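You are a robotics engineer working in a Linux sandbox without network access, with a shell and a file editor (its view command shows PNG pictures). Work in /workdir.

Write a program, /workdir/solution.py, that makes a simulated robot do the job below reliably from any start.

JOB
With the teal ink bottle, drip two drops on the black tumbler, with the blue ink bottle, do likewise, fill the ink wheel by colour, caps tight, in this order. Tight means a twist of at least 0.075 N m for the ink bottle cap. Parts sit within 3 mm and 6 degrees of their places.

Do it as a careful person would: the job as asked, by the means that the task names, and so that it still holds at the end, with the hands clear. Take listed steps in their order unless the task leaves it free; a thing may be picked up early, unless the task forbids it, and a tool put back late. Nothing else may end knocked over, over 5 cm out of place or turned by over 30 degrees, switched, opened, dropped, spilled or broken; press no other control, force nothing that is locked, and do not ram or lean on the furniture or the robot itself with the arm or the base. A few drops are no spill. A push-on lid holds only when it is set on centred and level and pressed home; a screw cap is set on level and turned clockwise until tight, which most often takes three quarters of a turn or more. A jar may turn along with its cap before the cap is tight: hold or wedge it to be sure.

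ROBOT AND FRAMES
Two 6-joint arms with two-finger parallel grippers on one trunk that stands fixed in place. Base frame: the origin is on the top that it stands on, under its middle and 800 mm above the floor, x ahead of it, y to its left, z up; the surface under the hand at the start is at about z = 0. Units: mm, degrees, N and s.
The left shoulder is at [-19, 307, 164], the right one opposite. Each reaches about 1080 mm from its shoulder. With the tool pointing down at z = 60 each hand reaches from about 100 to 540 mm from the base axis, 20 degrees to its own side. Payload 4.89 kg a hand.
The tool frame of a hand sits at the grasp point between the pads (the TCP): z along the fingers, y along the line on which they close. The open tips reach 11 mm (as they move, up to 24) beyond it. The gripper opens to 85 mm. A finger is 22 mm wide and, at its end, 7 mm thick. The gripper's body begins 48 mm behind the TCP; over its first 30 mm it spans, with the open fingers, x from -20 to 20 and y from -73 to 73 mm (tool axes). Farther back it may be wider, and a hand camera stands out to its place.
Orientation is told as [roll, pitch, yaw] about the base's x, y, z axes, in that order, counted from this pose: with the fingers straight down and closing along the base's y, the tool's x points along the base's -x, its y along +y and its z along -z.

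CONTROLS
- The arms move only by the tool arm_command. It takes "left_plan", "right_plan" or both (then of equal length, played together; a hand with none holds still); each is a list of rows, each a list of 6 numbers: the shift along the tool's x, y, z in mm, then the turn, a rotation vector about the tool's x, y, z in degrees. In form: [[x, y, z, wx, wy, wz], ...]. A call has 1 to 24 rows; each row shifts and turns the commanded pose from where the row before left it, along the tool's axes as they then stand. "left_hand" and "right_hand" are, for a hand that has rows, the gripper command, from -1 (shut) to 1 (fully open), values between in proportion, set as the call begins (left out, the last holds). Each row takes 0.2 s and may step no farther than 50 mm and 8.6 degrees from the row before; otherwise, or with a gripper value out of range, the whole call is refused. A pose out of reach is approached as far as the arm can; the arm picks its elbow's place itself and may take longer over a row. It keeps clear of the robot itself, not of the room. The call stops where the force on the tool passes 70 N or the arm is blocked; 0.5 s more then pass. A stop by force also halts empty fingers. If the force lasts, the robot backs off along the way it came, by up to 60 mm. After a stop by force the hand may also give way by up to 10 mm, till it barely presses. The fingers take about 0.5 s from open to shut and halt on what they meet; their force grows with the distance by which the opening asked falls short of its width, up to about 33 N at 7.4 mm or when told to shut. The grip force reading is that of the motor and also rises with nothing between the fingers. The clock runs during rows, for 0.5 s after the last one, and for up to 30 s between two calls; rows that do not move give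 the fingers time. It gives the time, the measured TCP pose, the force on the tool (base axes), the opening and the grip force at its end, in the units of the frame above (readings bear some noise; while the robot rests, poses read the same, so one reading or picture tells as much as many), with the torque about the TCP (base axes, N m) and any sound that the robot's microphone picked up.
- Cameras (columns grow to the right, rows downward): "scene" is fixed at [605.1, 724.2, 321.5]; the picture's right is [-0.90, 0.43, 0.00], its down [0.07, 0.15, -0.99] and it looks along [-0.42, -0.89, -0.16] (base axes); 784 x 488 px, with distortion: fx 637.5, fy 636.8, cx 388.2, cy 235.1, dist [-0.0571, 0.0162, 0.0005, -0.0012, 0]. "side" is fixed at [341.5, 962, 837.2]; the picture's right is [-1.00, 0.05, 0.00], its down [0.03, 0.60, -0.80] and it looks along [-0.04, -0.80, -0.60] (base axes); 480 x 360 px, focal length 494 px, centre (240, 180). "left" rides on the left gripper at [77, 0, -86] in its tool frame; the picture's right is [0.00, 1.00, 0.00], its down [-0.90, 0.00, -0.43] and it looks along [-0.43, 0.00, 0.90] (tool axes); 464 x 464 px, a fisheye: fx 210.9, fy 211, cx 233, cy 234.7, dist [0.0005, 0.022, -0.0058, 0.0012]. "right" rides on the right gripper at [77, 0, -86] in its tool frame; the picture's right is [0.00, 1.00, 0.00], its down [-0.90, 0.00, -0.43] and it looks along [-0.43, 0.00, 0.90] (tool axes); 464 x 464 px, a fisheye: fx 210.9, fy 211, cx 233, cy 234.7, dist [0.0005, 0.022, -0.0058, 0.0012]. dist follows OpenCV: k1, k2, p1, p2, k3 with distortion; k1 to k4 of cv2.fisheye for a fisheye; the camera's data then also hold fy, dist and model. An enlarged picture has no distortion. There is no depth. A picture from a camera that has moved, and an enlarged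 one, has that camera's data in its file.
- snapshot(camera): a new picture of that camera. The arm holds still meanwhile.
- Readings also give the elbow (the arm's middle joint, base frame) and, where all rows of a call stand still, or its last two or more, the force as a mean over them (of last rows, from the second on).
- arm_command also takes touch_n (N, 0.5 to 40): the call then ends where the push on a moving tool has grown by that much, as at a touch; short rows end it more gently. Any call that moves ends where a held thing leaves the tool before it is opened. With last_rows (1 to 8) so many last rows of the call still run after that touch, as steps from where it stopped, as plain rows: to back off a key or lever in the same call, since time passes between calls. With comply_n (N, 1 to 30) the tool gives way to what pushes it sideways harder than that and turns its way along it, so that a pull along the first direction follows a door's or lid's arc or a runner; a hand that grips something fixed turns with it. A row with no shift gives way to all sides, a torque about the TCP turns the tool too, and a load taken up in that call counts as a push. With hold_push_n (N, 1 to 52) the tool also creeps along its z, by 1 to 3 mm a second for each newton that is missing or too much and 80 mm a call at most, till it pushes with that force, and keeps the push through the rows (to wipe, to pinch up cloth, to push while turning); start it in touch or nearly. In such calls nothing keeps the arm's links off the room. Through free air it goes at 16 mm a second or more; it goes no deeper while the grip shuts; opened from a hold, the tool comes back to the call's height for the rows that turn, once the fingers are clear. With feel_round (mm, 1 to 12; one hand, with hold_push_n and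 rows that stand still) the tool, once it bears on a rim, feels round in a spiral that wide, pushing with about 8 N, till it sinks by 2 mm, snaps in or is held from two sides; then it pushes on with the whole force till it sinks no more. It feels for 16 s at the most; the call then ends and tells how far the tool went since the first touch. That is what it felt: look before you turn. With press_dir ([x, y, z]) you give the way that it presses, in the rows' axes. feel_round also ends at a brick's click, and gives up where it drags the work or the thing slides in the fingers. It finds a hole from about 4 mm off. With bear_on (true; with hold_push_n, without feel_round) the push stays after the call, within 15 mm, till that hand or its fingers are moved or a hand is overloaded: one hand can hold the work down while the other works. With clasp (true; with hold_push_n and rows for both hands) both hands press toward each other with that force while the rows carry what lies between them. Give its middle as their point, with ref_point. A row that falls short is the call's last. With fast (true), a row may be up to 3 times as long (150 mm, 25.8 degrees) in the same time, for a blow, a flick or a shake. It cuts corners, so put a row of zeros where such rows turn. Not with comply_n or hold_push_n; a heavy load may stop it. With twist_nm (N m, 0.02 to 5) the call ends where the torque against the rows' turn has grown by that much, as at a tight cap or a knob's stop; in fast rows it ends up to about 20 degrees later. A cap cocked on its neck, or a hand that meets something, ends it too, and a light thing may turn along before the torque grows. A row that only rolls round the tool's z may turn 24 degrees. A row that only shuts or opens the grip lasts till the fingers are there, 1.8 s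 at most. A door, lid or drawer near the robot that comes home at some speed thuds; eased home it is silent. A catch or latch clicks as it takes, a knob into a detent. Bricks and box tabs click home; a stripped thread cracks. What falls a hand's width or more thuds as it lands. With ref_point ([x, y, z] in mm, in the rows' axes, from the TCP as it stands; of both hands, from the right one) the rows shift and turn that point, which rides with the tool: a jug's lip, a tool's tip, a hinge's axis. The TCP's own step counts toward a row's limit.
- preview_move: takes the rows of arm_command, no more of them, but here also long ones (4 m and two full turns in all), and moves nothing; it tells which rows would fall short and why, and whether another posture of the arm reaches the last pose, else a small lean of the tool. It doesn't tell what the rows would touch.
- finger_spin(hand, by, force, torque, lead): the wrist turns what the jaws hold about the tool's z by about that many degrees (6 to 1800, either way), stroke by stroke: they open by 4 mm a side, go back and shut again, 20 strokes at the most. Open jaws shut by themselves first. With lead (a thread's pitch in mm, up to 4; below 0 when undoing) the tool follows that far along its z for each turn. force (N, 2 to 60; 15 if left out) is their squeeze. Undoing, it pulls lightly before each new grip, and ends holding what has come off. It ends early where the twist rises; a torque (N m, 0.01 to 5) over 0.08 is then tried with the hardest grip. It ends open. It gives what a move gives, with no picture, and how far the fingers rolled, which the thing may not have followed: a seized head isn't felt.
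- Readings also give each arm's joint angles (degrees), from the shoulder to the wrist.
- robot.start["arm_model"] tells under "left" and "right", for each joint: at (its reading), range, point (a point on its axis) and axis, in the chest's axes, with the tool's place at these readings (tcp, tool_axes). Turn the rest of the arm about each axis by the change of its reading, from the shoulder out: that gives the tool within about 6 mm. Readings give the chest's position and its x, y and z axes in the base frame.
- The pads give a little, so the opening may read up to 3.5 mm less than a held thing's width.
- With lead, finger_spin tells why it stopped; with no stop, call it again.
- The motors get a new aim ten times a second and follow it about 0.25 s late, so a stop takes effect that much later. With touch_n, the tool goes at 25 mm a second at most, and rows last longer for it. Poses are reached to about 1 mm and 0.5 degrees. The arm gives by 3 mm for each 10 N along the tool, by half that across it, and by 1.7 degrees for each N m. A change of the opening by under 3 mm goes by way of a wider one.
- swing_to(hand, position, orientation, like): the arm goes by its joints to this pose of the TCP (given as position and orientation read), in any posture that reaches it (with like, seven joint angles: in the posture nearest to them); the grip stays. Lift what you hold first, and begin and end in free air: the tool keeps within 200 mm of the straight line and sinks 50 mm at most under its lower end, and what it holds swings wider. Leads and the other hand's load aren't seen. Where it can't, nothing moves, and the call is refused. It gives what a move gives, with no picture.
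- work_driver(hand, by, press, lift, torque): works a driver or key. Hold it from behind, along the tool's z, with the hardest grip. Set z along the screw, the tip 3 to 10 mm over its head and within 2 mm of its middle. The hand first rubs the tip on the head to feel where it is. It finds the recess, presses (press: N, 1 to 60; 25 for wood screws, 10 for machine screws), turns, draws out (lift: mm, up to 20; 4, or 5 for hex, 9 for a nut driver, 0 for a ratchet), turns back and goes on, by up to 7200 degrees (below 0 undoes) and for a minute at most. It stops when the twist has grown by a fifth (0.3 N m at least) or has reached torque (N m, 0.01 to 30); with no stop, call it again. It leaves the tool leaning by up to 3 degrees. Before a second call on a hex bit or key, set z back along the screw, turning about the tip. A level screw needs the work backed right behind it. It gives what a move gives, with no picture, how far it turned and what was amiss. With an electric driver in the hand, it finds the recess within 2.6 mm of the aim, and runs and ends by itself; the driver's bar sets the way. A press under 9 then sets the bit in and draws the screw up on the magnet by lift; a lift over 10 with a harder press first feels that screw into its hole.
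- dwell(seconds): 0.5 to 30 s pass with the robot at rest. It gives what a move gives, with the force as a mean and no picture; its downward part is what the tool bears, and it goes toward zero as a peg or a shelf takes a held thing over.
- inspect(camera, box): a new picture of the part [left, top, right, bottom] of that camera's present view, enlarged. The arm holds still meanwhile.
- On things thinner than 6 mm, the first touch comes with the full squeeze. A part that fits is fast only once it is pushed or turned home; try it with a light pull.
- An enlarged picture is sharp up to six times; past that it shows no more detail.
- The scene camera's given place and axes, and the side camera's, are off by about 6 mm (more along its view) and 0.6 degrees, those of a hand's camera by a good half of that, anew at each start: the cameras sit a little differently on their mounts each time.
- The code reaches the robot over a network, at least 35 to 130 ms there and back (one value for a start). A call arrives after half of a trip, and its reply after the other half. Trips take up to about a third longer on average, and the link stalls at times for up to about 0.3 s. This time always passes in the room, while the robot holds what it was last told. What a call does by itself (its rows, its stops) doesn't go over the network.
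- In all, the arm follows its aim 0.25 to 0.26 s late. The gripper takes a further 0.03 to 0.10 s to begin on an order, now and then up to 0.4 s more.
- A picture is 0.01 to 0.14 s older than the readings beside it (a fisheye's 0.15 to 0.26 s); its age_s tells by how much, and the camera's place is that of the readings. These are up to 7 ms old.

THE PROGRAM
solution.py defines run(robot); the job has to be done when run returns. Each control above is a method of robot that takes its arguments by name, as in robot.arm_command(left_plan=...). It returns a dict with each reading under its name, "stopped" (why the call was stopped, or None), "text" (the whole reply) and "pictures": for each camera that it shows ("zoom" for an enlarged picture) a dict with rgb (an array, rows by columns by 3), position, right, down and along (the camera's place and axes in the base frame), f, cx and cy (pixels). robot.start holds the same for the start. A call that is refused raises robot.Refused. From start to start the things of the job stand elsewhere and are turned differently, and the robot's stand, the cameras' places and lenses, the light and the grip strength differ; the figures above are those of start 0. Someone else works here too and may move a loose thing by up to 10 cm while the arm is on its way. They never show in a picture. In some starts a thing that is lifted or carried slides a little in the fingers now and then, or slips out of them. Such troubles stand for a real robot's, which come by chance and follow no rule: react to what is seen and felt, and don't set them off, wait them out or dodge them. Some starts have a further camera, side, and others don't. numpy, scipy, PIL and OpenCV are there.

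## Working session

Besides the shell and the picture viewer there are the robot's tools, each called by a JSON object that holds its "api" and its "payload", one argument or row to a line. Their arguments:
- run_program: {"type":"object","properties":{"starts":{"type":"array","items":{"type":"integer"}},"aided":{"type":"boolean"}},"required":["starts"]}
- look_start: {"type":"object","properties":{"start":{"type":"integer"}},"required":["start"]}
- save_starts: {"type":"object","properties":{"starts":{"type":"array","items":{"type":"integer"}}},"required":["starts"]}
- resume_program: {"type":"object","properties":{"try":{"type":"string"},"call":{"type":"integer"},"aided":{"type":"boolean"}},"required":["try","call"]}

Start 0 reads:
time_s: 0.0
left_position: [553.9, -88.6, 290.2]
left_orientation: [0.0, 0.0, 0.0]
left_force: [-0.6, -0.2, 0.5]
left_moment: [-0.03, 0.0, -0.03]
left_width: 85.1
left_grip_force: 0.0
left_joint angles: [34.9, 28.7, 0.0, 62.0, 90.7, 90.0, 34.9]
left_elbow: [224.3, 295.8, 538.7]
right_position: [435.7, -483.9, 346.8]
right_orientation: [0.0, 0.0, 0.0]
right_force: [0.2, 0.1, -1.1]
right_moment: [-0.01, 0.0, 0.01]
right_width: 85.1
right_grip_force: 0.1
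right_joint angles: [-30.3, -18.5, 0.0, 105.3, 86.8, 90.0, -30.2]
right_elbow: [-53.3, -344.7, 569.0]
chest position: [-0.2, 0.0, 164.0]
chest axes: [[1.0, -0.0002, 0.0], [0.0002, 1.0, 0.0], [0.0, 0.0, 1.0]]
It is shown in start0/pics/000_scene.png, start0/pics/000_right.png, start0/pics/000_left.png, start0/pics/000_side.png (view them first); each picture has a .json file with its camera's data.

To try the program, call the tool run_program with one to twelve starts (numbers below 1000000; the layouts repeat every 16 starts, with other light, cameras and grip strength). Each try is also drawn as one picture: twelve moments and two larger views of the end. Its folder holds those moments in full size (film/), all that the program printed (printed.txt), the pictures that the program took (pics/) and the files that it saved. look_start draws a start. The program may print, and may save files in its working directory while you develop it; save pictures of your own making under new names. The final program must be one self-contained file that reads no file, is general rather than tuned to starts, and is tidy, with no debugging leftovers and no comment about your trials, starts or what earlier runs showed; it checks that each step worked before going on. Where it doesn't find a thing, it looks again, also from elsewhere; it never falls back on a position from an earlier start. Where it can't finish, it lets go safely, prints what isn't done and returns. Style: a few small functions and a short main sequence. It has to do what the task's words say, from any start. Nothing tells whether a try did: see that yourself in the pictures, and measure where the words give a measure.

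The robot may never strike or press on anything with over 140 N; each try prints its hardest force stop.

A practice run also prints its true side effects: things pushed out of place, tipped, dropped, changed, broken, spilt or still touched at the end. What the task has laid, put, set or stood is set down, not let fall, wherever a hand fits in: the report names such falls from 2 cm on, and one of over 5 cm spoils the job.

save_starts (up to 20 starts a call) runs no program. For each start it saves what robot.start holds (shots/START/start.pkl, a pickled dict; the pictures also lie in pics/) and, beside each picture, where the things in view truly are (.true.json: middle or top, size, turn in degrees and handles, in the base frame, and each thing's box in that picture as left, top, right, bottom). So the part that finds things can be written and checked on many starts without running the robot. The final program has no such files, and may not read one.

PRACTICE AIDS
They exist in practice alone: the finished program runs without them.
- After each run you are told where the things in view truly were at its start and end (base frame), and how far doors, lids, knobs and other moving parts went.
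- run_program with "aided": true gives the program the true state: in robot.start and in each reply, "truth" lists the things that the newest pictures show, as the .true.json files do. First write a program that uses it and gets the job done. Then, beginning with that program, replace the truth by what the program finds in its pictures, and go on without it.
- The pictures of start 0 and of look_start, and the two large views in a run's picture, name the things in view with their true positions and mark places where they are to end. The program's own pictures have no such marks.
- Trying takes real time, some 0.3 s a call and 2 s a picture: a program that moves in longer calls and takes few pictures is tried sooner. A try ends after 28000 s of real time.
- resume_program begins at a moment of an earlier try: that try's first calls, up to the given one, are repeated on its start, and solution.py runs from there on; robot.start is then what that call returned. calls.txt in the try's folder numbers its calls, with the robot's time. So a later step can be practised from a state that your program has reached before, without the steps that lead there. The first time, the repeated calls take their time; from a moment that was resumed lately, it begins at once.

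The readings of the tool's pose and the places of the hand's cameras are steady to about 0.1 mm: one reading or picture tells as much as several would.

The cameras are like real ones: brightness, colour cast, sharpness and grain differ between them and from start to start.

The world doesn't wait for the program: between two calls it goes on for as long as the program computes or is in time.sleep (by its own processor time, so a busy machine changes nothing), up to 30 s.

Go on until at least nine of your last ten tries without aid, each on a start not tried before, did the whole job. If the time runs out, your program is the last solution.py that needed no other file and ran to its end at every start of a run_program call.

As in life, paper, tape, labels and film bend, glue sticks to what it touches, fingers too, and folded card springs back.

```bash
cd /workdir; ls -laR . | head -50; nproc; free -g; python3 -c "import cv2, scipy, numpy; print(cv2.__version__, scipy.__version__, numpy.__version__)"; for f in start0/pics/*.json; do echo $f; cat $f; echo; done
```

```text
.:
total 16
drwxr-xr-x  4 agent agent 4096 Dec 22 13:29 .
drwxr-xr-x 22 root  root  4096 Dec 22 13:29 ..
drwxr-xr-x  2 agent agent 4096 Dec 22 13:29 pics
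drwxr-xr-x  3 agent agent 4096 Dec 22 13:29 start0

./pics:
total 8
drwxr-xr-x 2 agent agent 4096 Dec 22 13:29 .
drwxr-xr-x 4 agent agent 4096 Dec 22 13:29 ..

./start0:
total 12
drwxr-xr-x 3 agent agent 4096 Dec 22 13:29 .
drwxr-xr-x 4 agent agent 4096 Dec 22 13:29 ..
drwxr-xr-x 2 agent agent 4096 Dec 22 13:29 pics

./start0/pics:
total 1268
drwxr-xr-x 2 agent agent   4096 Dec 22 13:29 .
drwxr-xr-x 3 agent agent   4096 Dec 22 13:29 ..
-rw-r--r-- 1 agent agent    269 Jan  1  1970 000_left.json
-rw-r--r-- 1 agent agent 276576 Jan  1  1970 000_left.png
-rw-r--r-- 1 agent agent    265 Jan  1  1970 000_right.json
-rw-r--r-- 1 agent agent 286291 Jan  1  1970 000_right.png
-rw-r--r-- 1 agent agent    273 Jan  1  1970 000_scene.json
-rw-r--r-- 1 agent agent 464880 Jan  1  1970 000_scene.png
-rw-r--r-- 1 agent agent    195 Jan  1  1970 000_side.json
-rw-r--r-- 1 agent agent 239560 Jan  1  1970 000_side.png
2
               total        used        free      shared  buff/cache   available
Mem:               3           0           3           0           0           3
Swap:              0           0           0
4.12.0 1.16.1 2.3.5
start0/pics/000_left.json
{"position": [476.9, -88.0, 375.6], "right": [0.0005, 1.0, -0.0003], "down": [0.9029, -0.0004, 0.4297], "along": [0.4297, -0.0004, -0.9029], "f": 210.9, "cx": 233.0, "cy": 234.7, "fy": 211.0, "dist": [0.0005, 0.022, -0.0058, 0.0012], "model": "fisheye", "age_s": 0.212}
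start0/pics/000_right.json
{"position": [358.1, -484.6, 432.8], "right": [0.001, 1.0, -0.0001], "down": [0.9029, -0.0008, 0.43], "along": [0.43, -0.0005, -0.9029], "f": 210.9, "cx": 233.0, "cy": 234.7, "fy": 211.0, "dist": [0.0005, 0.022, -0.0058, 0.0012], "model": "fisheye", "age_s": 0.235}
start0/pics/000_scene.json
{"position": [605.1, 724.2, 321.5], "right": [-0.9034, 0.4288, 0.0], "down": [0.0704, 0.1482, -0.9864], "along": [-0.423, -0.8912, -0.1641], "f": 637.5, "cx": 388.2, "cy": 235.1, "fy": 636.8, "dist": [-0.0571, 0.0162, 0.0005, -0.0012, 0], "model": "radial", "age_s": 0.095}
start0/pics/000_side.json
{"position": [341.5, 962.0, 837.2], "right": [-0.9986, 0.0534, 0.0], "down": [0.0323, 0.6038, -0.7965], "along": [-0.0425, -0.7953, -0.6047], "f": 494.5, "cx": 240.0, "cy": 180.0, "age_s": 0.093}
```

View /workdir/start0/pics/000_scene.png

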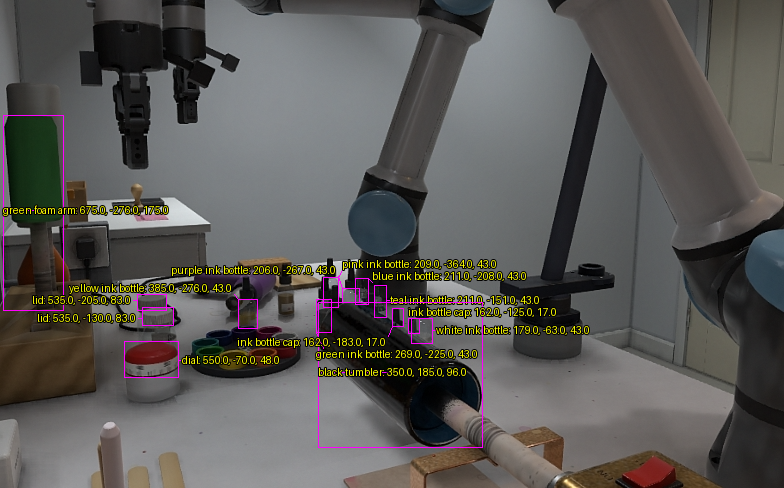

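View /workdir/start0/pics/000_right.png

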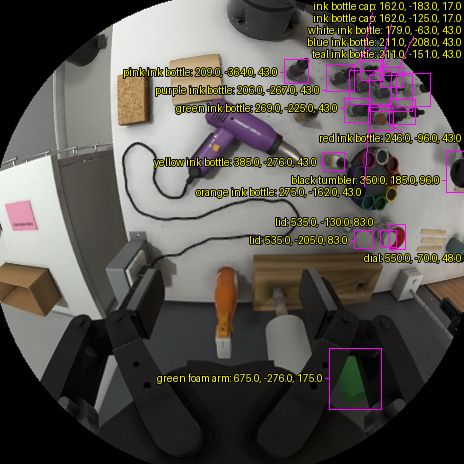

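View /workdir/start0/pics/000_left.png

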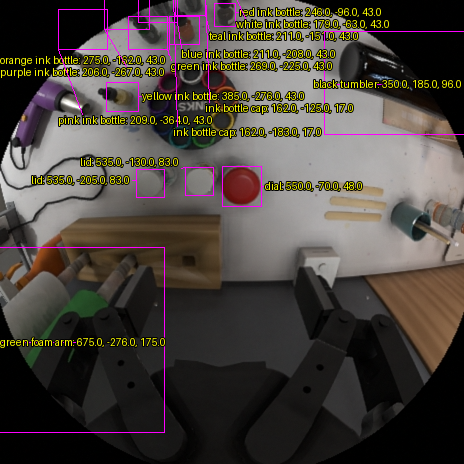

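View /workdir/start0/pics/000_side.png

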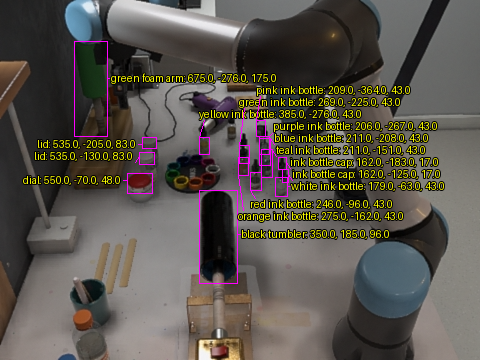

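{"api": "save_starts", "payload": {
  "starts": [0,1,2,3,4,5,6,7,8,9,10,11,12,13,14,15]
}}

```text
shots/0: start.pkl, pics/000_scene.true.json, pics/000_right.true.json, pics/000_left.true.json, pics/000_side.true.json
shots/1: start.pkl, pics/000_scene.true.json, pics/000_right.true.json, pics/000_left.true.json, pics/000_side.true.json
shots/2: start.pkl, pics/000_scene.true.json, pics/000_right.true.json, pics/000_left.true.json, pics/000_side.true.json
shots/3: start.pkl, pics/000_scene.true.json, pics/000_right.true.json, pics/000_left.true.json, pics/000_side.true.json
shots/4: start.pkl, pics/000_scene.true.json, pics/000_right.true.json, pics/000_left.true.json, pics/000_side.true.json
shots/5: start.pkl, pics/000_scene.true.json, pics/000_right.true.json, pics/000_left.true.json, pics/000_side.true.json
shots/6: start.pkl, pics/000_scene.true.json, pics/000_right.true.json, pics/000_left.true.json, pics/000_side.true.json
shots/7: start.pkl, pics/000_scene.true.json, pics/000_right.true.json, pics/000_left.true.json, pics/000_side.true.json
shots/8: start.pkl, pics/000_scene.true.json, pics/000_right.true.json, pics/000_left.true.json, pics/000_side.true.json
shots/9: start.pkl, pics/000_scene.true.json, pics/000_right.true.json, pics/000_left.true.json, pics/000_side.true.json
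shots/10: start.pkl, pics/000_scene.true.json, pics/000_right.true.json, pics/000_left.true.json, pics/000_side.true.json
shots/11: start.pkl, pics/000_scene.true.json, pics/000_right.true.json, pics/000_left.true.json, pics/000_side.true.json
shots/12: start.pkl, pics/000_scene.true.json, pics/000_right.true.json, pics/000_left.true.json, pics/000_side.true.json
shots/13: start.pkl, pics/000_scene.true.json, pics/000_right.true.json, pics/000_left.true.json, pics/000_side.true.json
shots/14: start.pkl, pics/000_scene.true.json, pics/000_right.true.json, pics/000_left.true.json, pics/000_side.true.json
shots/15: start.pkl, pics/000_scene.true.json, pics/000_right.true.json, pics/000_left.true.json, pics/000_side.true.json
```

```bash
cd /workdir; ls -R shots/0 shots/1; for f in shots/0/pics/*.true.json; do echo $f; cat $f; echo; done; python3 -c "
import pickle
d=pickle.load(open('shots/0/start.pkl','rb'))
for k,v in d.items():
    if k=='pictures':
        for c,p in v.items(): print(c,{a:(b if a!='rgb' else b.shape) for a,b in p.items()})
    else: print(k,v)
"
```

```text
shots/0:
pics
start.pkl

shots/0/pics:
000_left.json
000_left.png
000_left.true.json
000_right.json
000_right.png
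000_right.true.json
000_scene.json
000_scene.png
000_scene.true.json
000_side.json
000_side.png
000_side.true.json

shots/1:
pics
start.pkl

shots/1/pics:
000_left.json
000_left.png
000_left.true.json
000_right.json
000_right.png
000_right.true.json
000_scene.json
000_scene.png
000_scene.true.json
000_side.json
000_side.png
000_side.true.json
shots/0/pics/000_left.true.json
{"time_s": 0.0, "things": [{"name": "teal ink bottle", "centre": [211.0, -151.0, 43.0], "size": [29.0, 29.0, 86.0], "yaw": -71.0, "tilt": 0, "foot_top_z": [0.0, 86.0], "box": [175, -10, 205, 15]}, {"name": "black tumbler", "centre": [350.0, 185.0, 96.0], "size": [75.0, 75.0, 217.0], "yaw": 0.0, "tilt": 90, "foot_top_z": [43.0, 149.0], "box": [324, 31, 466, 134]}, {"name": "blue ink bottle", "centre": [211.0, -208.0, 43.0], "size": [29.0, 29.0, 86.0], "yaw": -70.0, "tilt": 0, "foot_top_z": [0.0, 86.0], "box": [138, -7, 177, 22]}, {"name": "red ink bottle", "centre": [246.0, -96.0, 43.0], "size": [29.0, 29.0, 86.0], "yaw": -132.0, "tilt": 0, "foot_top_z": [0.0, 86.0], "box": [214, 3, 235, 26]}, {"name": "orange ink bottle", "centre": [275.0, -162.0, 43.0], "size": [29.0, 29.0, 86.0], "yaw": -58.0, "tilt": 0, "foot_top_z": [0.0, 86.0], "box": [169, 16, 199, 44]}, {"name": "yellow ink bottle", "centre": [385.0, -276.0, 43.0], "size": [29.0, 29.0, 86.0], "yaw": -60.0, "tilt": 0, "foot_top_z": [0.0, 86.0], "box": [106, 82, 138, 111]}, {"name": "green ink bottle", "centre": [269.0, -225.0, 43.0], "size": [29.0, 29.0, 86.0], "yaw": -76.0, "tilt": 0, "foot_top_z": [0.0, 86.0], "box": [128, 16, 167, 49]}, {"name": "purple ink bottle", "centre": [206.0, -267.0, 43.0], "size": [29.0, 29.0, 86.0], "yaw": -97.0, "tilt": 0, "foot_top_z": [0.0, 86.0], "box": [104, -2, 149, 29]}, {"name": "pink ink bottle", "centre":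 [209.0, -364.0, 43.0], "size": [29.0, 29.0, 86.0], "yaw": -131.0, "tilt": 0, "foot_top_z": [0.0, 86.0], "box": [58, 9, 107, 49]}, {"name": "white ink bottle", "centre": [179.0, -63.0, 43.0], "size": [29.0, 29.0, 86.0], "yaw": -83.0, "tilt": 0, "foot_top_z": [0.0, 86.0], "box": [236, -11, 254, -2]}, {"name": "ink bottle cap", "centre": [162.0, -125.0, 17.0], "size": [22.0, 21.0, 34.0], "yaw": -90.0, "tilt": 0, "foot_top_z": [0.0, 34.0], "box": [205, -11, 214, -9]}, {"name": "ink bottle cap", "centre": [162.0, -183.0, 17.0], "size": [22.0, 21.0, 34.0], "yaw": -90.0, "tilt": 0, "foot_top_z": [0.0, 34.0], "box": [173, -8, 182, -5]}, {"name": "lid", "centre": [535.0, -130.0, 83.0], "size": [38.0, 38.0, 13.0], "yaw": -65.0, "tilt": 0, "foot_top_z": [77.0, 90.0], "box": [185, 167, 213, 195]}, {"name": "green foam arm", "centre": [675.0, -276.0, 175.0], "size": [65.0, 65.0, 334.0], "yaw": -90.0, "tilt": 2, "foot_top_z": [7.0, 343.0], "box": [-8, 247, 164, 432]}, {"name": "lid", "centre": [535.0, -205.0, 83.0], "size": [38.0, 38.0, 13.0], "yaw": -92.0, "tilt": 0, "foot_top_z": [77.0, 90.0], "box": [136, 169, 164, 197]}, {"name": "dial", "centre": [550.0, -70.0, 48.0], "moves": "turns", "axis": [0.0, 0.0, -1.0], "pivot": [550.0, -70.0, 39.0], "now": 0.0, "shut_open": [0.0, 355.0], "box": [222, 166, 261, 206]}]}
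shots/0/pics/000_right.true.json
{"time_s": 0.0, "things": [{"name": "teal ink bottle", "centre": [211.0, -151.0, 43.0], "size": [29.0, 29.0, 86.0], "yaw": -71.0, "tilt": 0, "foot_top_z": [0.0, 86.0], "box": [369, 75, 412, 111]}, {"name": "black tumbler", "centre": [350.0, 185.0, 96.0], "size": [75.0, 75.0, 217.0], "yaw": 0.0, "tilt": 90, "foot_top_z": [43.0, 149.0], "box": [446, 151, 477, 192]}, {"name": "blue ink bottle", "centre": [211.0, -208.0, 43.0], "size": [29.0, 29.0, 86.0], "yaw": -70.0, "tilt": 0, "foot_top_z": [0.0, 86.0], "box": [349, 70, 391, 104]}, {"name": "red ink bottle", "centre": [246.0, -96.0, 43.0], "size": [29.0, 29.0, 86.0], "yaw": -132.0, "tilt": 0, "foot_top_z": [0.0, 86.0], "box": [389, 99, 415, 124]}, {"name": "orange ink bottle", "centre": [275.0, -162.0, 43.0], "size": [29.0, 29.0, 86.0], "yaw": -58.0, "tilt": 0, "foot_top_z": [0.0, 86.0], "box": [368, 107, 393, 130]}, {"name": "yellow ink bottle", "centre": [385.0, -276.0, 43.0], "size": [29.0, 29.0, 86.0], "yaw": -60.0, "tilt": 0, "foot_top_z": [0.0, 86.0], "box": [323, 152, 344, 170]}, {"name": "green ink bottle", "centre": [269.0, -225.0, 43.0], "size": [29.0, 29.0, 86.0], "yaw": -76.0, "tilt": 0, "foot_top_z": [0.0, 86.0], "box": [344, 98, 370, 122]}, {"name": "purple ink bottle", "centre": [206.0, -267.0, 43.0], "size": [29.0, 29.0, 86.0], "yaw": -97.0, "tilt": 0, "foot_top_z": [0.0, 86.0], "box": [326, 64, 354, 91]}, {"name": "pink ink bottle", "centre": [209.0, -364.0, 43.0], "size": [29.0, 29.0, 86.0], "yaw": -131.0, "tilt": 0, "foot_top_z": [0.0, 86.0], "box": [284, 59, 308, 83]}, {"name": "white ink bottle", "centre": [179.0, -63.0, 43.0], "size": [29.0, 29.0, 86.0], "yaw": -83.0, "tilt": 0, "foot_top_z": [0.0, 86.0], "box": [396, 73, 430, 106]}, {"name": "ink bottle cap", "centre":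 [162.0, -125.0, 17.0], "size": [22.0, 21.0, 34.0], "yaw": -90.0, "tilt": 0, "foot_top_z": [0.0, 34.0], "box": [380, 67, 403, 87]}, {"name": "ink bottle cap", "centre": [162.0, -183.0, 17.0], "size": [22.0, 21.0, 34.0], "yaw": -90.0, "tilt": 0, "foot_top_z": [0.0, 34.0], "box": [361, 60, 383, 80]}, {"name": "lid", "centre": [535.0, -130.0, 83.0], "size": [38.0, 38.0, 13.0], "yaw": -65.0, "tilt": 0, "foot_top_z": [77.0, 90.0], "box": [380, 230, 396, 247]}, {"name": "green foam arm", "centre": [675.0, -276.0, 175.0], "size": [65.0, 65.0, 334.0], "yaw": -90.0, "tilt": 2, "foot_top_z": [7.0, 343.0], "box": [329, 348, 381, 409]}, {"name": "lid", "centre": [535.0, -205.0, 83.0], "size": [38.0, 38.0, 13.0], "yaw": -92.0, "tilt": 0, "foot_top_z": [77.0, 90.0], "box": [354, 230, 372, 248]}, {"name": "dial", "centre": [550.0, -70.0, 48.0], "moves": "turns", "axis": [0.0, 0.0, -1.0], "pivot": [550.0, -70.0, 39.0], "now": 0.0, "shut_open": [0.0, 355.0], "box": [389, 224, 405, 249]}]}
shots/0/pics/000_scene.true.json
{"time_s": 0.0, "things": [{"name": "teal ink bottle", "centre": [211.0, -151.0, 43.0], "size": [29.0, 29.0, 86.0], "yaw": -71.0, "tilt": 0, "foot_top_z": [0.0, 86.0], "box": [374, 285, 386, 317]}, {"name": "black tumbler", "centre": [350.0, 185.0, 96.0], "size": [75.0, 75.0, 217.0], "yaw": 0.0, "tilt": 90, "foot_top_z": [43.0, 149.0], "box": [318, 302, 482, 447]}, {"name": "blue ink bottle", "centre": [211.0, -208.0, 43.0], "size": [29.0, 29.0, 86.0], "yaw": -70.0, "tilt": 0, "foot_top_z": [0.0, 86.0], "box": [355, 278, 368, 304]}, {"name": "red ink bottle", "centre": [246.0, -96.0, 43.0], "size": [29.0, 29.0, 86.0], "yaw": -132.0, "tilt": 0, "foot_top_z": [0.0, 86.0]}, {"name": "orange ink bottle", "centre": [275.0, -162.0, 43.0], "size": [29.0, 29.0, 86.0], "yaw": -58.0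, "tilt": 0, "foot_top_z": [0.0, 86.0]}, {"name": "yellow ink bottle", "centre": [385.0, -276.0, 43.0], "size": [29.0, 29.0, 86.0], "yaw": -60.0, "tilt": 0, "foot_top_z": [0.0, 86.0], "box": [238, 299, 257, 328]}, {"name": "green ink bottle", "centre": [269.0, -225.0, 43.0], "size": [29.0, 29.0, 86.0], "yaw": -76.0, "tilt": 0, "foot_top_z": [0.0, 86.0], "box": [316, 299, 331, 332]}, {"name": "purple ink bottle", "centre": [206.0, -267.0, 43.0], "size": [29.0, 29.0, 86.0], "yaw": -97.0, "tilt": 0, "foot_top_z": [0.0, 86.0], "box": [342, 288, 359, 302]}, {"name": "pink ink bottle", "centre": [209.0, -364.0, 43.0], "size": [29.0, 29.0, 86.0], "yaw": -131.0, "tilt": 0, "foot_top_z": [0.0, 86.0], "box": [323, 277, 338, 307]}, {"name": "white ink bottle", "centre": [179.0, -63.0, 43.0], "size": [29.0, 29.0, 86.0], "yaw": -83.0, "tilt": 0, "foot_top_z": [0.0, 86.0], "box": [411, 318, 432, 343]}, {"name": "ink bottle cap", "centre": [162.0, -125.0, 17.0], "size": [22.0, 21.0, 34.0], "yaw": -90.0, "tilt": 0, "foot_top_z": [0.0, 34.0], "box": [408, 318, 419, 333]}, {"name": "ink bottle cap", "centre": [162.0, -183.0, 17.0], "size": [22.0, 21.0, 34.0], "yaw": -90.0, "tilt": 0, "foot_top_z": [0.0, 34.0], "box": [392, 308, 403, 326]}, {"name": "lid", "centre": [535.0, -130.0, 83.0], "size": [38.0, 38.0, 13.0], "yaw": -65.0, "tilt": 0, "foot_top_z": [77.0, 90.0], "box": [142, 307, 173, 325]}, {"name": "green foam arm", "centre": [675.0, -276.0, 175.0], "size": [65.0, 65.0, 334.0], "yaw": -90.0, "tilt": 2, "foot_top_z": [7.0, 343.0], "box": [3, 115, 63, 310]}, {"name": "lid", "centre": [535.0, -205.0, 83.0], "size": [38.0, 38.0, 13.0], "yaw": -92.0, "tilt": 0, "foot_top_z": [77.0, 90.0], "box": [137, 294, 166, 310]}, {"name": "dial", "centre": [550.0, -70.0, 48.0], "moves": "turns", "axis":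 [0.0, 0.0, -1.0], "pivot": [550.0, -70.0, 39.0], "now": 0.0, "shut_open": [0.0, 355.0], "box": [124, 341, 178, 377]}]}
shots/0/pics/000_side.true.json
{"time_s": 0.0, "things": [{"name": "teal ink bottle", "centre": [211.0, -151.0, 43.0], "size": [29.0, 29.0, 86.0], "yaw": -71.0, "tilt": 0, "foot_top_z": [0.0, 86.0], "box": [261, 149, 272, 177]}, {"name": "black tumbler", "centre": [350.0, 185.0, 96.0], "size": [75.0, 75.0, 217.0], "yaw": 0.0, "tilt": 90, "foot_top_z": [43.0, 149.0], "box": [199, 190, 237, 283]}, {"name": "blue ink bottle", "centre": [211.0, -208.0, 43.0], "size": [29.0, 29.0, 86.0], "yaw": -70.0, "tilt": 0, "foot_top_z": [0.0, 86.0], "box": [259, 138, 270, 165]}, {"name": "red ink bottle", "centre": [246.0, -96.0, 43.0], "size": [29.0, 29.0, 86.0], "yaw": -132.0, "tilt": 0, "foot_top_z": [0.0, 86.0], "box": [250, 172, 261, 190]}, {"name": "orange ink bottle", "centre": [275.0, -162.0, 43.0], "size": [29.0, 29.0, 86.0], "yaw": -58.0, "tilt": 0, "foot_top_z": [0.0, 86.0], "box": [238, 157, 248, 175]}, {"name": "yellow ink bottle", "centre": [385.0, -276.0, 43.0], "size": [29.0, 29.0, 86.0], "yaw": -60.0, "tilt": 0, "foot_top_z": [0.0, 86.0], "box": [199, 137, 209, 154]}, {"name": "green ink bottle", "centre": [269.0, -225.0, 43.0], "size": [29.0, 29.0, 86.0], "yaw": -76.0, "tilt": 0, "foot_top_z": [0.0, 86.0], "box": [239, 145, 249, 163]}, {"name": "purple ink bottle", "centre": [206.0, -267.0, 43.0], "size": [29.0, 29.0, 86.0], "yaw": -97.0, "tilt": 0, "foot_top_z": [0.0, 86.0], "box": [259, 136, 269, 154]}, {"name": "pink ink bottle", "centre": [209.0, -364.0, 43.0], "size": [29.0, 29.0, 86.0], "yaw": -131.0, "tilt": 0, "foot_top_z": [0.0, 86.0], "box": [256, 120, 265, 136]}, {"name": "white ink bottle", "centre": [179.0, -63.0, 43.0], "size": [29.0, 29.0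, 86.0], "yaw": -83.0, "tilt": 0, "foot_top_z": [0.0, 86.0], "box": [275, 177, 287, 196]}, {"name": "ink bottle cap", "centre": [162.0, -125.0, 17.0], "size": [22.0, 21.0, 34.0], "yaw": -90.0, "tilt": 0, "foot_top_z": [0.0, 34.0], "box": [282, 169, 288, 182]}, {"name": "ink bottle cap", "centre": [162.0, -183.0, 17.0], "size": [22.0, 21.0, 34.0], "yaw": -90.0, "tilt": 0, "foot_top_z": [0.0, 34.0], "box": [278, 157, 286, 169]}, {"name": "lid", "centre": [535.0, -130.0, 83.0], "size": [38.0, 38.0, 13.0], "yaw": -65.0, "tilt": 0, "foot_top_z": [77.0, 90.0], "box": [139, 152, 154, 164]}, {"name": "green foam arm", "centre": [675.0, -276.0, 175.0], "size": [65.0, 65.0, 334.0], "yaw": -90.0, "tilt": 2, "foot_top_z": [7.0, 343.0], "box": [74, 41, 107, 136]}, {"name": "lid", "centre": [535.0, -205.0, 83.0], "size": [38.0, 38.0, 13.0], "yaw": -92.0, "tilt": 0, "foot_top_z": [77.0, 90.0], "box": [142, 137, 156, 148]}, {"name": "dial", "centre": [550.0, -70.0, 48.0], "moves": "turns", "axis": [0.0, 0.0, -1.0], "pivot": [550.0, -70.0, 39.0], "now": 0.0, "shut_open": [0.0, 355.0], "box": [127, 173, 152, 193]}]}
stopped None
text time_s: 0.0
left_position: [553.9, -88.6, 290.2]
left_orientation: [0.0, 0.0, 0.0]
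left_force: [-0.6, -0.2, 0.5]
left_moment: [-0.03, 0.0, -0.03]
left_width: 85.1
left_grip_force: 0.0
left_joint angles: [34.9, 28.7, 0.0, 62.0, 90.7, 90.0, 34.9]
left_elbow: [224.3, 295.8, 538.7]
right_position: [435.7, -483.9, 346.8]
right_orientation: [0.0, 0.0, 0.0]
right_force: [0.2, 0.1, -1.1]
right_moment: [-0.01, 0.0, 0.01]
right_width: 85.1
right_grip_force: 0.1
right_joint angles: [-30.3, -18.5, 0.0, 105.3, 86.8, 90.0, -30.2]
right_elbow: [-53.3, -344.7, 569.0]
chest position: [-0.2, 0.0, 164.0]
chest axes: [[1.0, -0.0002, 0.0], [0.0002, 1.0, 0.0], [0.0, 0.0, 1.0]]
time_s 0.0
left_position [553.9, -88.6, 290.2]
left_orientation [0.0, 0.0, 0.0]
left_force [-0.6, -0.2, 0.5]
left_moment [-0.03, 0.0, -0.03]
left_width 85.1
left_grip_force 0.0
left_joint angles [34.9, 28.7, 0.0, 62.0, 90.7, 90.0, 34.9]
left_elbow [224.3, 295.8, 538.7]
right_position [435.7, -483.9, 346.8]
right_orientation [0.0, 0.0, 0.0]
right_force [0.2, 0.1, -1.1]
right_moment [-0.01, 0.0, 0.01]
right_width 85.1
right_grip_force 0.1
right_joint angles [-30.3, -18.5, 0.0, 105.3, 86.8, 90.0, -30.2]
right_elbow [-53.3, -344.7, 569.0]
chest position [-0.2, 0.0, 164.0]
chest axes [[1.0, -0.0002, 0.0], [0.0002, 1.0, 0.0], [0.0, 0.0, 1.0]]
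scene {'position': array([605.1, 724.2, 321.5]), 'right': array([-0.9034,  0.4288,  0.    ]), 'down': array([ 0.0704,  0.1482, -0.9864]), 'along': array([-0.423 , -0.8912, -0.1641]), 'f': 637.5, 'cx': 388.2, 'cy': 235.1, 'fy': 636.8, 'dist': array([-0.0571,  0.0162,  0.0005, -0.0012,  0.    ]), 'model': 'radial', 'age_s': 0.095, 'rgb': (488, 784, 3)}
right {'position': array([ 358.1, -484.6,  432.8]), 'right': array([ 1.e-03,  1.e+00, -1.e-04]), 'down': array([ 9.029e-01, -8.000e-04,  4.300e-01]), 'along': array([ 4.300e-01, -5.000e-04, -9.029e-01]), 'f': 210.9, 'cx': 233.0, 'cy': 234.7, 'fy': 211.0, 'dist': array([ 0.0005,  0.022 , -0.0058,  0.0012]), 'model': 'fisheye', 'age_s': 0.235, 'rgb': (464, 464, 3)}
left {'position': array([476.9, -88. , 375.6]), 'right': array([ 5.e-04,  1.e+00, -3.e-04]), 'down': array([ 9.029e-01, -4.000e-04,  4.297e-01]), 'along': array([ 4.297e-01, -4.000e-04, -9.029e-01]), 'f': 210.9, 'cx': 233.0, 'cy': 234.7, 'fy': 211.0, 'dist': array([ 0.0005,  0.022 , -0.0058,  0.0012]), 'model': 'fisheye', 'age_s': 0.212, 'rgb': (464, 464, 3)}
side {'position': array([341.5, 962. , 837.2]), 'right': array([-0.9986,  0.0534,  0.    ]), 'down': array([ 0.0323,  0.6038, -0.7965]), 'along': array([-0.0425, -0.7953, -0.6047]), 'f': 494.5, 'cx': 240.0, 'cy': 180.0, 'age_s': 0.093, 'rgb': (360, 480, 3)}
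arm_model {'left': {'at': [34.92, 28.71, 0.0, 61.97, 90.68, 90.0, 34.91], 'range': [[-170.0, 170.0], [-95.0, 112.0], [0.0, 0.0], [2.0, 164.0], [-66.0, 273.0], [-170.0, 170.0], [-175.0, 175.0]], 'point': [[60.0, 420.0, 0.0], [-19.0, 306.8, 0.0], [-19.0, 306.8, 0.0], [223.4, 297.4, 372.8], [544.8, 73.0, 368.2], [472.1, -31.1, 368.2], [554.1, -88.4, 268.2]], 'axis': [[0.0, 0.0, -1.0], [0.5724, 0.82, 0.0], [0.0, 0.0, 0.0], [0.5724, 0.82, 0.0], [-0.5724, -0.82, 0.0], [0.82, -0.5724, 0.0], [0.0, 0.0001, 1.0]], 'slides': [False, False, False, False, False, False, False], 'tcp': [554.1, -88.4, 126.1], 'tool_axes': [[-1.0, 0.0002, 0.0], [0.0002, 1.0, -0.0001], [0.0, -0.0001, -1.0]]}, 'right': {'at': [-30.26, -18.49, 0.0, 105.3, 86.83, 89.98, -30.22], 'range': [[-170.0, 170.0], [-95.0, 112.0], [0.0, 0.0], [2.0, 164.0], [-66.0, 273.0], [-170.0, 170.0], [-175.0, 175.0]], 'point': [[60.0, -420.0, 0.0], [129.5, -300.8, 0.0], [129.5, -300.8, 0.0], [-52.9, -346.0, 403.1], [285.2, -543.2, 424.9], [349.1, -433.5, 424.9], [435.6, -483.9, 325.0]], 'axis': [[0.0, 0.0, 1.0], [0.5039, 0.8638, 0.0], [0.0, 0.0, 0.0], [0.5039, 0.8638, 0.0], [-0.5039, -0.8638, 0.0], [-0.8638, 0.5039, -0.0004], [0.0005, 0.0002, -1.0]], 'slides': [False, False, False, False, False, False, False], 'tcp': [435.7, -483.9, 182.9], 'tool_axes': [[-1.0, 0.0007, -0.0005], [0.0007, 1.0, 0.0002], [0.0005, 0.0002, -1.0]]}}
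```

```bash
cd /workdir; mkdir -p dev view; cat > dev/summ.py <<'E'
import json,glob,pickle,sys
import numpy as np
for s in range(16):
    d=pickle.load(open(f'shots/{s}/start.pkl','rb'))
    th={}
    for f in glob.glob(f'shots/{s}/pics/*.true.json'):
        for t in json.load(open(f))['things']:
            th[(t['name'],tuple(t['centre']))]=t
    print('START',s,d['left_position'],d['right_position'],d['chest position'],list(d['pictures']), d['pictures']['scene']['position'], d['arm_model']['left']['point'][0], d['arm_model']['right']['point'][0])
    for k in sorted(th):
        t=th[k]
        print('   ',t['name'],t['centre'],t.get('size'),t.get('yaw'),t.get('tilt'))
E
python3 dev/summ.py | head -150
python3 -c "
import cv2,numpy as np
for cam in ['scene','side']:
  for g in range(2 if cam=='side' else 4):
    n=8 if cam=='side' else 4
    ims=[cv2.imread(f'shots/{s}/pics/000_{cam}.png') for s in range(g*n,g*n+n)]
    print([i.shape for i in ims])
    ims=[cv2.resize(i,(784,488) if cam=='scene' else (480,360)) for i in ims]
    cv2.imwrite(f'view/{cam}{g}.png',np.vstack([np.hstack(ims[:n//2]),np.hstack(ims[n//2:])]))
"
```

```text
START 0 [553.9, -88.6, 290.2] [435.7, -483.9, 346.8] [-0.2, 0.0, 164.0] ['scene', 'right', 'left', 'side'] [605.1 724.2 321.5] [60.0, 420.0, 0.0] [60.0, -420.0, 0.0]
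    black tumbler [350.0, 185.0, 96.0] [75.0, 75.0, 217.0] 0.0 90
    blue ink bottle [211.0, -208.0, 43.0] [29.0, 29.0, 86.0] -70.0 0
    dial [550.0, -70.0, 48.0] None None None
    green foam arm [675.0, -276.0, 175.0] [65.0, 65.0, 334.0] -90.0 2
    green ink bottle [269.0, -225.0, 43.0] [29.0, 29.0, 86.0] -76.0 0
    ink bottle cap [162.0, -183.0, 17.0] [22.0, 21.0, 34.0] -90.0 0
    ink bottle cap [162.0, -125.0, 17.0] [22.0, 21.0, 34.0] -90.0 0
    lid [535.0, -205.0, 83.0] [38.0, 38.0, 13.0] -92.0 0
    lid [535.0, -130.0, 83.0] [38.0, 38.0, 13.0] -65.0 0
    orange ink bottle [275.0, -162.0, 43.0] [29.0, 29.0, 86.0] -58.0 0
    pink ink bottle [209.0, -364.0, 43.0] [29.0, 29.0, 86.0] -131.0 0
    purple ink bottle [206.0, -267.0, 43.0] [29.0, 29.0, 86.0] -97.0 0
    red ink bottle [246.0, -96.0, 43.0] [29.0, 29.0, 86.0] -132.0 0
    teal ink bottle [211.0, -151.0, 43.0] [29.0, 29.0, 86.0] -71.0 0
    white ink bottle [179.0, -63.0, 43.0] [29.0, 29.0, 86.0] -83.0 0
    yellow ink bottle [385.0, -276.0, 43.0] [29.0, 29.0, 86.0] -60.0 0
START 1 [472.6, -45.0, 294.2] [304.4, -364.3, 315.1] [-0.2, -0.2, 163.9] ['scene', 'right', 'left', 'side'] [255.6 691.1 489.9] [60.0, 420.0, 0.0] [60.0, -420.0, 0.0]
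    black tumbler [350.0, 135.0, 96.0] [75.0, 75.0, 217.0] 0.0 90
    blue ink bottle [212.0, -242.0, 43.0] [29.0, 29.0, 86.0] -76.0 0
    green ink bottle [419.0, -337.0, 43.0] [29.0, 29.0, 86.0] -70.0 0
    ink bottle cap [166.0, -212.0, 17.0] [22.0, 21.0, 34.0] -96.0 0
    ink bottle cap [174.0, -164.0, 17.0] [22.0, 21.0, 34.0] -83.0 0
    ink bottle cap [237.0, -315.0, 73.0] [22.0, 21.0, 34.0] -82.0 0
    ink bottle cap [299.0, -397.0, 73.0] [22.0, 21.0, 34.0] -106.0 0
    ink bottle cap [347.0, -312.0, 73.0] [22.0, 21.0, 34.0] -107.0 0
    lid [535.0, -180.0, 83.0] [38.0, 38.0, 13.0] -65.0 0
    orange ink bottle [290.0, -211.0, 43.0] [29.0, 29.0, 86.0] -80.0 0
    pink ink bottle [163.0, -322.0, 43.0] [29.0, 29.0, 86.0] -93.0 0
    purple ink bottle [237.0, -315.0, 43.0] [29.0, 29.0, 86.0] -82.0 0
    red ink bottle [305.0, -138.0, 43.0] [29.0, 29.0, 86.0] 169.0 0
    teal ink bottle [226.0, -184.0, 43.0] [29.0, 29.0, 86.0] -64.0 0
    white ink bottle [192.0, -119.0, 43.0] [29.0, 29.0, 86.0] -79.0 0
    yellow ink bottle [347.0, -312.0, 43.0] [29.0, 29.0, 86.0] -107.0 0
START 2 [388.7, -0.4, 354.1] [297.1, -370.0, 367.9] [0.1, 0.0, 164.1] ['scene', 'right', 'left', 'side'] [131.4 983.9 626.1] [60.0, 420.0, 0.0] [60.0, -420.0, 0.0]
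    black tumbler [350.0, 135.0, 96.0] [75.0, 75.0, 217.0] 0.0 90
    blue ink bottle [211.0, -258.0, 43.0] [29.0, 29.0, 86.0] -70.0 0
    green ink bottle [283.0, -277.0, 43.0] [29.0, 29.0, 86.0] -88.0 0
    ink bottle cap [162.0, -233.0, 17.0] [22.0, 21.0, 34.0] -90.0 0
    ink bottle cap [180.0, -166.0, 17.0] [22.0, 21.0, 34.0] -101.0 0
    ink bottle cap [234.0, -380.0, 73.0] [22.0, 21.0, 34.0] 95.0 0
    ink bottle cap [299.0, -397.0, 73.0] [22.0, 21.0, 34.0] -106.0 0
    ink bottle cap [363.0, -347.0, 73.0] [22.0, 21.0, 34.0] -89.0 0
    orange ink bottle [363.0, -347.0, 43.0] [29.0, 29.0, 86.0] -89.0 0
    pink ink bottle [234.0, -380.0, 43.0] [29.0, 29.0, 86.0] 95.0 0
    purple ink bottle [184.0, -313.0, 43.0] [29.0, 29.0, 86.0] -62.0 0
    red ink bottle [275.0, -173.0, 43.0] [29.0, 29.0, 86.0] 78.0 0
    teal ink bottle [223.0, -201.0, 43.0] [29.0, 29.0, 86.0] -82.0 0
    turner arm [350.0, 245.0, 96.0] [65.0, 65.0, 334.0] 0.0 90
    white ink bottle [187.0, -99.0, 43.0] [29.0, 29.0, 86.0] -85.0 0
    yellow ink bottle [297.0, -229.0, 43.0] [29.0, 29.0, 86.0] -81.0 0
START 3 [384.9, -53.7, 308.7] [486.5, -549.7, 334.0] [0.1, -0.0, 163.9] ['scene', 'right', 'left', 'side'] [463.8 735.9 346. ] [60.0, 420.0, 0.0] [60.0, -420.0, 0.0]
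    alcohol spray bottle trigger [649.0, -550.0, 180.0] None None None
    black tumbler [350.0, 135.0, 96.0] [75.0, 75.0, 217.0] 0.0 90
    blue ink bottle [229.0, -267.0, 43.0] [29.0, 29.0, 86.0] 103.0 0
    green ink bottle [256.0, -327.0, 43.0] [29.0, 29.0, 86.0] -86.0 0
    ink bottle cap [162.0, -243.0, 17.0] [22.0, 21.0, 34.0] -93.0 0
    ink bottle cap [162.0, -175.0, 17.0] [22.0, 21.0, 34.0] -90.0 0
    ink bottle cap [285.0, -148.0, 73.0] [22.0, 21.0, 34.0] -112.0 0
    orange ink bottle [380.0, -323.0, 43.0] [29.0, 29.0, 86.0] -82.0 0
    pink foam arm [675.0, -435.0, 175.0] [65.0, 65.0, 334.0] -90.0 2
    pink ink bottle [186.0, -387.0, 43.0] [29.0, 29.0, 86.0] -52.0 0
    purple ink bottle [201.0, -318.0, 43.0] [29.0, 29.0, 86.0] -85.0 0
    red ink bottle [285.0, -148.0, 43.0] [29.0, 29.0, 86.0] -112.0 0
    teal ink bottle [211.0, -201.0, 43.0] [29.0, 29.0, 86.0] -71.0 0
    white ink bottle [183.0, -105.0, 43.0] [29.0, 29.0, 86.0] -110.0 0
    white tumbler [675.0, -439.0, 285.0] [74.0, 74.0, 217.0] -90.0 2
    yellow ink bottle [302.0, -270.0, 43.0] [29.0, 29.0, 86.0] -87.0 0
START 4 [385.8, -46.9, 335.2] [327.1, -344.1, 316.0] [0.1, 0.1, 164.0] ['scene', 'right', 'left', 'side'] [265.3 685.5 348.2] [60.0, 420.0, 0.0] [60.0, -420.0, 0.0]
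    black tumbler [350.0, 135.0, 96.0] [75.0, 75.0, 217.0] 0.0 90
    blue ink bottle [216.0, -271.0, 43.0] [29.0, 29.0, 86.0] 101.0 0
    green ink bottle [336.0, -333.0, 43.0] [29.0, 29.0, 86.0] 28.0 0
    ink bottle cap [162.0, -175.0, 17.0] [22.0, 21.0, 34.0] -90.0 0
    ink bottle cap [163.0, -250.0, 17.0] [22.0, 21.0, 34.0] -96.0 0
    ink bottle cap [274.0, -247.0, 73.0] [22.0, 21.0, 34.0] -70.0 0
    ink bottle cap [280.0, -330.0, 73.0] [22.0, 21.0, 34.0] -169.0 0
    ink bottle cap [299.0, -397.0, 73.0] [22.0, 21.0, 34.0] -106.0 0
    ink bottle cap [336.0, -333.0, 73.0] [22.0, 21.0, 34.0] 28.0 0
    orange ink bottle [274.0, -247.0, 43.0] [29.0, 29.0, 86.0] -70.0 0
    pink ink bottle [213.0, -410.0, 43.0] [29.0, 29.0, 86.0] 53.0 0
    purple ink bottle [162.0, -320.0, 43.0] [29.0, 29.0, 86.0] -80.0 0
    red ink bottle [283.0, -180.0, 43.0] [29.0, 29.0, 86.0] -91.0 0
    teal ink bottle [234.0, -192.0, 43.0] [29.0, 29.0, 86.0] 78.0 0
    white ink bottle [215.0, -142.0, 43.0] [29.0, 29.0, 86.0] -111.0 0
    yellow ink bottle [280.0, -330.0, 43.0] [29.0, 29.0, 86.0] -169.0 0
START 5 [386.6, -36.4, 332.3] [287.7, -377.8, 363.3] [-0.1, 0.0, 164.0] ['scene', 'right', 'left', 'side'] [ 465.9 -796.8  416.7] [60.0, 420.0, 0.0] [60.0, -420.0, 0.0]
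    black tumbler [350.0, 185.0, 96.0] [75.0, 75.0, 217.0] 0.0 90
    blue ink bottle [217.0, -203.0, 43.0] [29.0, 29.0, 86.0] -77.0 0
    green ink bottle [261.0, -278.0, 43.0] [29.0, 29.0, 86.0] 132.0 0
    ink bottle cap [172.0, -173.0, 17.0] [22.0, 21.0, 34.0] -96.0 0
    ink bottle cap [178.0, -122.0, 17.0] [22.0, 21.0, 34.0] -96.0 0
    ink bottle cap [205.0, -361.0, 73.0] [22.0, 21.0, 34.0] -116.0 0
    ink bottle cap [243.0, -95.0, 73.0] [22.0, 21.0, 34.0] -123.0 0
    ink bottle cap [299.0, -347.0, 73.0] [22.0, 21.0, 34.0] -106.0 0
    lid [535.0, -130.0, 83.0] [38.0, 38.0, 13.0] -65.0 0
    orange ink bottle [343.0, -280.0, 43.0] [29.0, 29.0, 86.0] -33.0 0
    pink ink bottle [205.0, -361.0, 43.0] [29.0, 29.0, 86.0] -116.0 0
    purple ink bottle [184.0, -272.0, 43.0] [29.0, 29.0, 86.0] -109.0 0
    red ink bottle [243.0, -95.0, 43.0] [29.0, 29.0, 86.0] -123.0 0
    teal ink bottle [224.0, -153.0, 43.0] [29.0, 29.0, 86.0] -77.0 0
    white ink bottle [185.0, -60.0, 43.0] [29.0, 29.0, 86.0] -57.0 0
    yellow ink bottle [300.0, -185.0, 43.0] [29.0, 29.0, 86.0] -94.0 0
START 6 [388.4, -7.1, 354.3] [229.5, -313.7, 342.7] [-0.0, 0.1, 164.0] ['scene', 'right', 'left', 'side'] [ 470.5 -796.   358.4] [60.0, 420.0, 0.0] [60.0, -420.0, 0.0]
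    black tumbler [350.0, 135.0, 96.0] [75.0, 75.0, 217.0] 0.0 90
    blue ink bottle [211.0, -258.0, 43.0] [29.0, 29.0, 86.0] -70.0 0
    green ink bottle [270.0, -273.0, 43.0] [29.0, 29.0, 86.0] -77.0 0
    ink bottle cap [154.0, -296.0, 73.0] [22.0, 21.0, 34.0] -72.0 0
    ink bottle cap [162.0, -233.0, 17.0] [22.0, 21.0, 34.0] -90.0 0
    ink bottle cap [162.0, -175.0, 17.0] [22.0, 21.0, 34.0] -90.0 0
    ink bottle cap [215.0, -377.0, 73.0] [22.0, 21.0, 34.0] -105.0 0
    ink bottle cap [270.0, -273.0, 73.0] [22.0, 21.0, 34.0] -77.0 0
    ink bottle cap [299.0, -397.0, 73.0] [22.0, 21.0, 34.0] -106.0 0
    orange ink bottle [285.0, -217.0, 43.0] [29.0, 29.0, 86.0] 136.0 0
    pink ink bottle [215.0, -377.0, 43.0] [29.0, 29.0, 86.0] -105.0 0
    purple ink bottle [154.0, -296.0, 43.0] [29.0, 29.0, 86.0] -72.0 0
    red ink bottle [289.0, -163.0, 43.0] [29.0, 29.0, 86.0] 6.0 0
    teal ink bottle [211.0, -201.0, 43.0] [29.0, 29.0, 86.0] -71.0 0
    white ink bottle [196.0, -129.0, 43.0] [29.0, 29.0, 86.0] -98.0 0
    yellow ink bottle [361.0, -337.0, 43.0] [29.0, 29.0, 86.0] -89.0 0
START 7 [382.8, -66.6, 311.3] [221.1, -319.6, 340.2] [-0.0, 0.0, 163.9] ['scene', 'right', 'left', 'side'] [ 253.4 -886.1  358.4] [60.0, 420.0, 0.0] [60.0, -420.0, 0.0]
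    black tumbler [350.0, 135.0, 96.0] [75.0, 75.0, 217.0] 0.0 90
    blue ink bottle [207.0, -263.0, 43.0] [29.0, 29.0, 86.0] -64.0 0
    green ink bottle [325.0, -329.0, 43.0] [29.0, 29.0, 86.0] -64.0 0
    ink bottle cap [152.0, -339.0, 73.0] [22.0, 21.0, 34.0] -71.0 0
    ink bottle cap [156.0, -244.0, 17.0] [22.0, 21.0, 34.0] -83.0 0
    ink bottle cap [161.0, -180.0, 17.0] [22.0, 21.0, 34.0] -87.0 0
    ink bottle cap [189.0, -410.0, 73.0] [22.0, 21.0, 34.0] -124.0 0
    ink bottle cap [291.0, -146.0, 73.0] [22.0, 21.0, 34.0] 134.0 0
    ink bottle cap [325.0, -329.0, 73.0] [22.0, 21.0, 34.0] -64.0 0
    orange ink bottle [400.0, -348.0, 43.0] [29.0, 29.0, 86.0] -63.0 0
    pink ink bottle [189.0, -410.0, 43.0] [29.0, 29.0, 86.0] -124.0 0
    purple ink bottle [152.0, -339.0, 43.0] [29.0, 29.0, 86.0] -71.0 0
    red ink bottle [291.0, -146.0, 43.0] [29.0, 29.0, 86.0] 134.0 0
    teal ink bottle [211.0, -204.0, 43.0] [29.0, 29.0, 86.0] -68.0 0
    white ink bottle [193.0, -124.0, 43.0] [29.0, 29.0, 86.0] -85.0 0
    yellow ink bottle [264.0, -220.0, 43.0] [29.0, 29.0, 86.0] -86.0 0
START 8 [471.3, -57.2, 274.7] [323.7, -347.5, 301.2] [0.0, -0.2, 164.0] ['scene', 'right', 'left', 'side'] [172.3 690.2 316.3] [60.0, 420.0, 0.0] [60.0, -420.0, 0.0]
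    black tumbler [350.0, 135.0, 96.0] [75.0, 75.0, 217.0] 0.0 90
    blue ink bottle [239.0, -271.0, 43.0] [29.0, 29.0, 86.0] 30.0 0
    green ink bottle [282.0, -328.0, 43.0] [29.0, 29.0, 86.0] 162.0 0
    ink bottle cap [160.0, -182.0, 17.0] [22.0, 21.0, 34.0] -64.0 0
    ink bottle cap [162.0, -233.0, 17.0] [22.0, 21.0, 34.0] -90.0 0
    ink bottle cap [282.0, -328.0, 73.0] [22.0, 21.0, 34.0] 162.0 0
    ink bottle cap [299.0, -397.0, 73.0] [22.0, 21.0, 34.0] -106.0 0
    ink bottle cap [380.0, -329.0, 73.0] [22.0, 21.0, 34.0] -92.0 0
    lid [535.0, -180.0, 83.0] [38.0, 38.0, 13.0] -65.0 0
    orange ink bottle [277.0, -208.0, 43.0] [29.0, 29.0, 86.0] -79.0 0
    pink ink bottle [204.0, -391.0, 43.0] [29.0, 29.0, 86.0] -164.0 0
    purple ink bottle [166.0, -299.0, 43.0] [29.0, 29.0, 86.0] -100.0 0
    red ink bottle [305.0, -148.0, 43.0] [29.0, 29.0, 86.0] -68.0 0
[(488, 784, 3), (488, 784, 3), (488, 784, 3), (488, 784, 3)]
[(488, 784, 3), (488, 784, 3), (488, 784, 3), (488, 784, 3)]
[(488, 784, 3), (488, 784, 3), (488, 784, 3), (488, 784, 3)]
[(488, 784, 3), (488, 784, 3), (488, 784, 3), (488, 784, 3)]
[(360, 480, 3), (360, 480, 3), (360, 480, 3), (360, 480, 3), (360, 480, 3), (360, 480, 3), (360, 480, 3), (360, 480, 3)]
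[(360, 480, 3), (360, 480, 3), (360, 480, 3), (360, 480, 3), (360, 480, 3), (360, 480, 3), (360, 480, 3), (360, 480, 3)]Exception ignored on flushing sys.stdout:
BrokenPipeError: [Errno 32] Broken pipe
```

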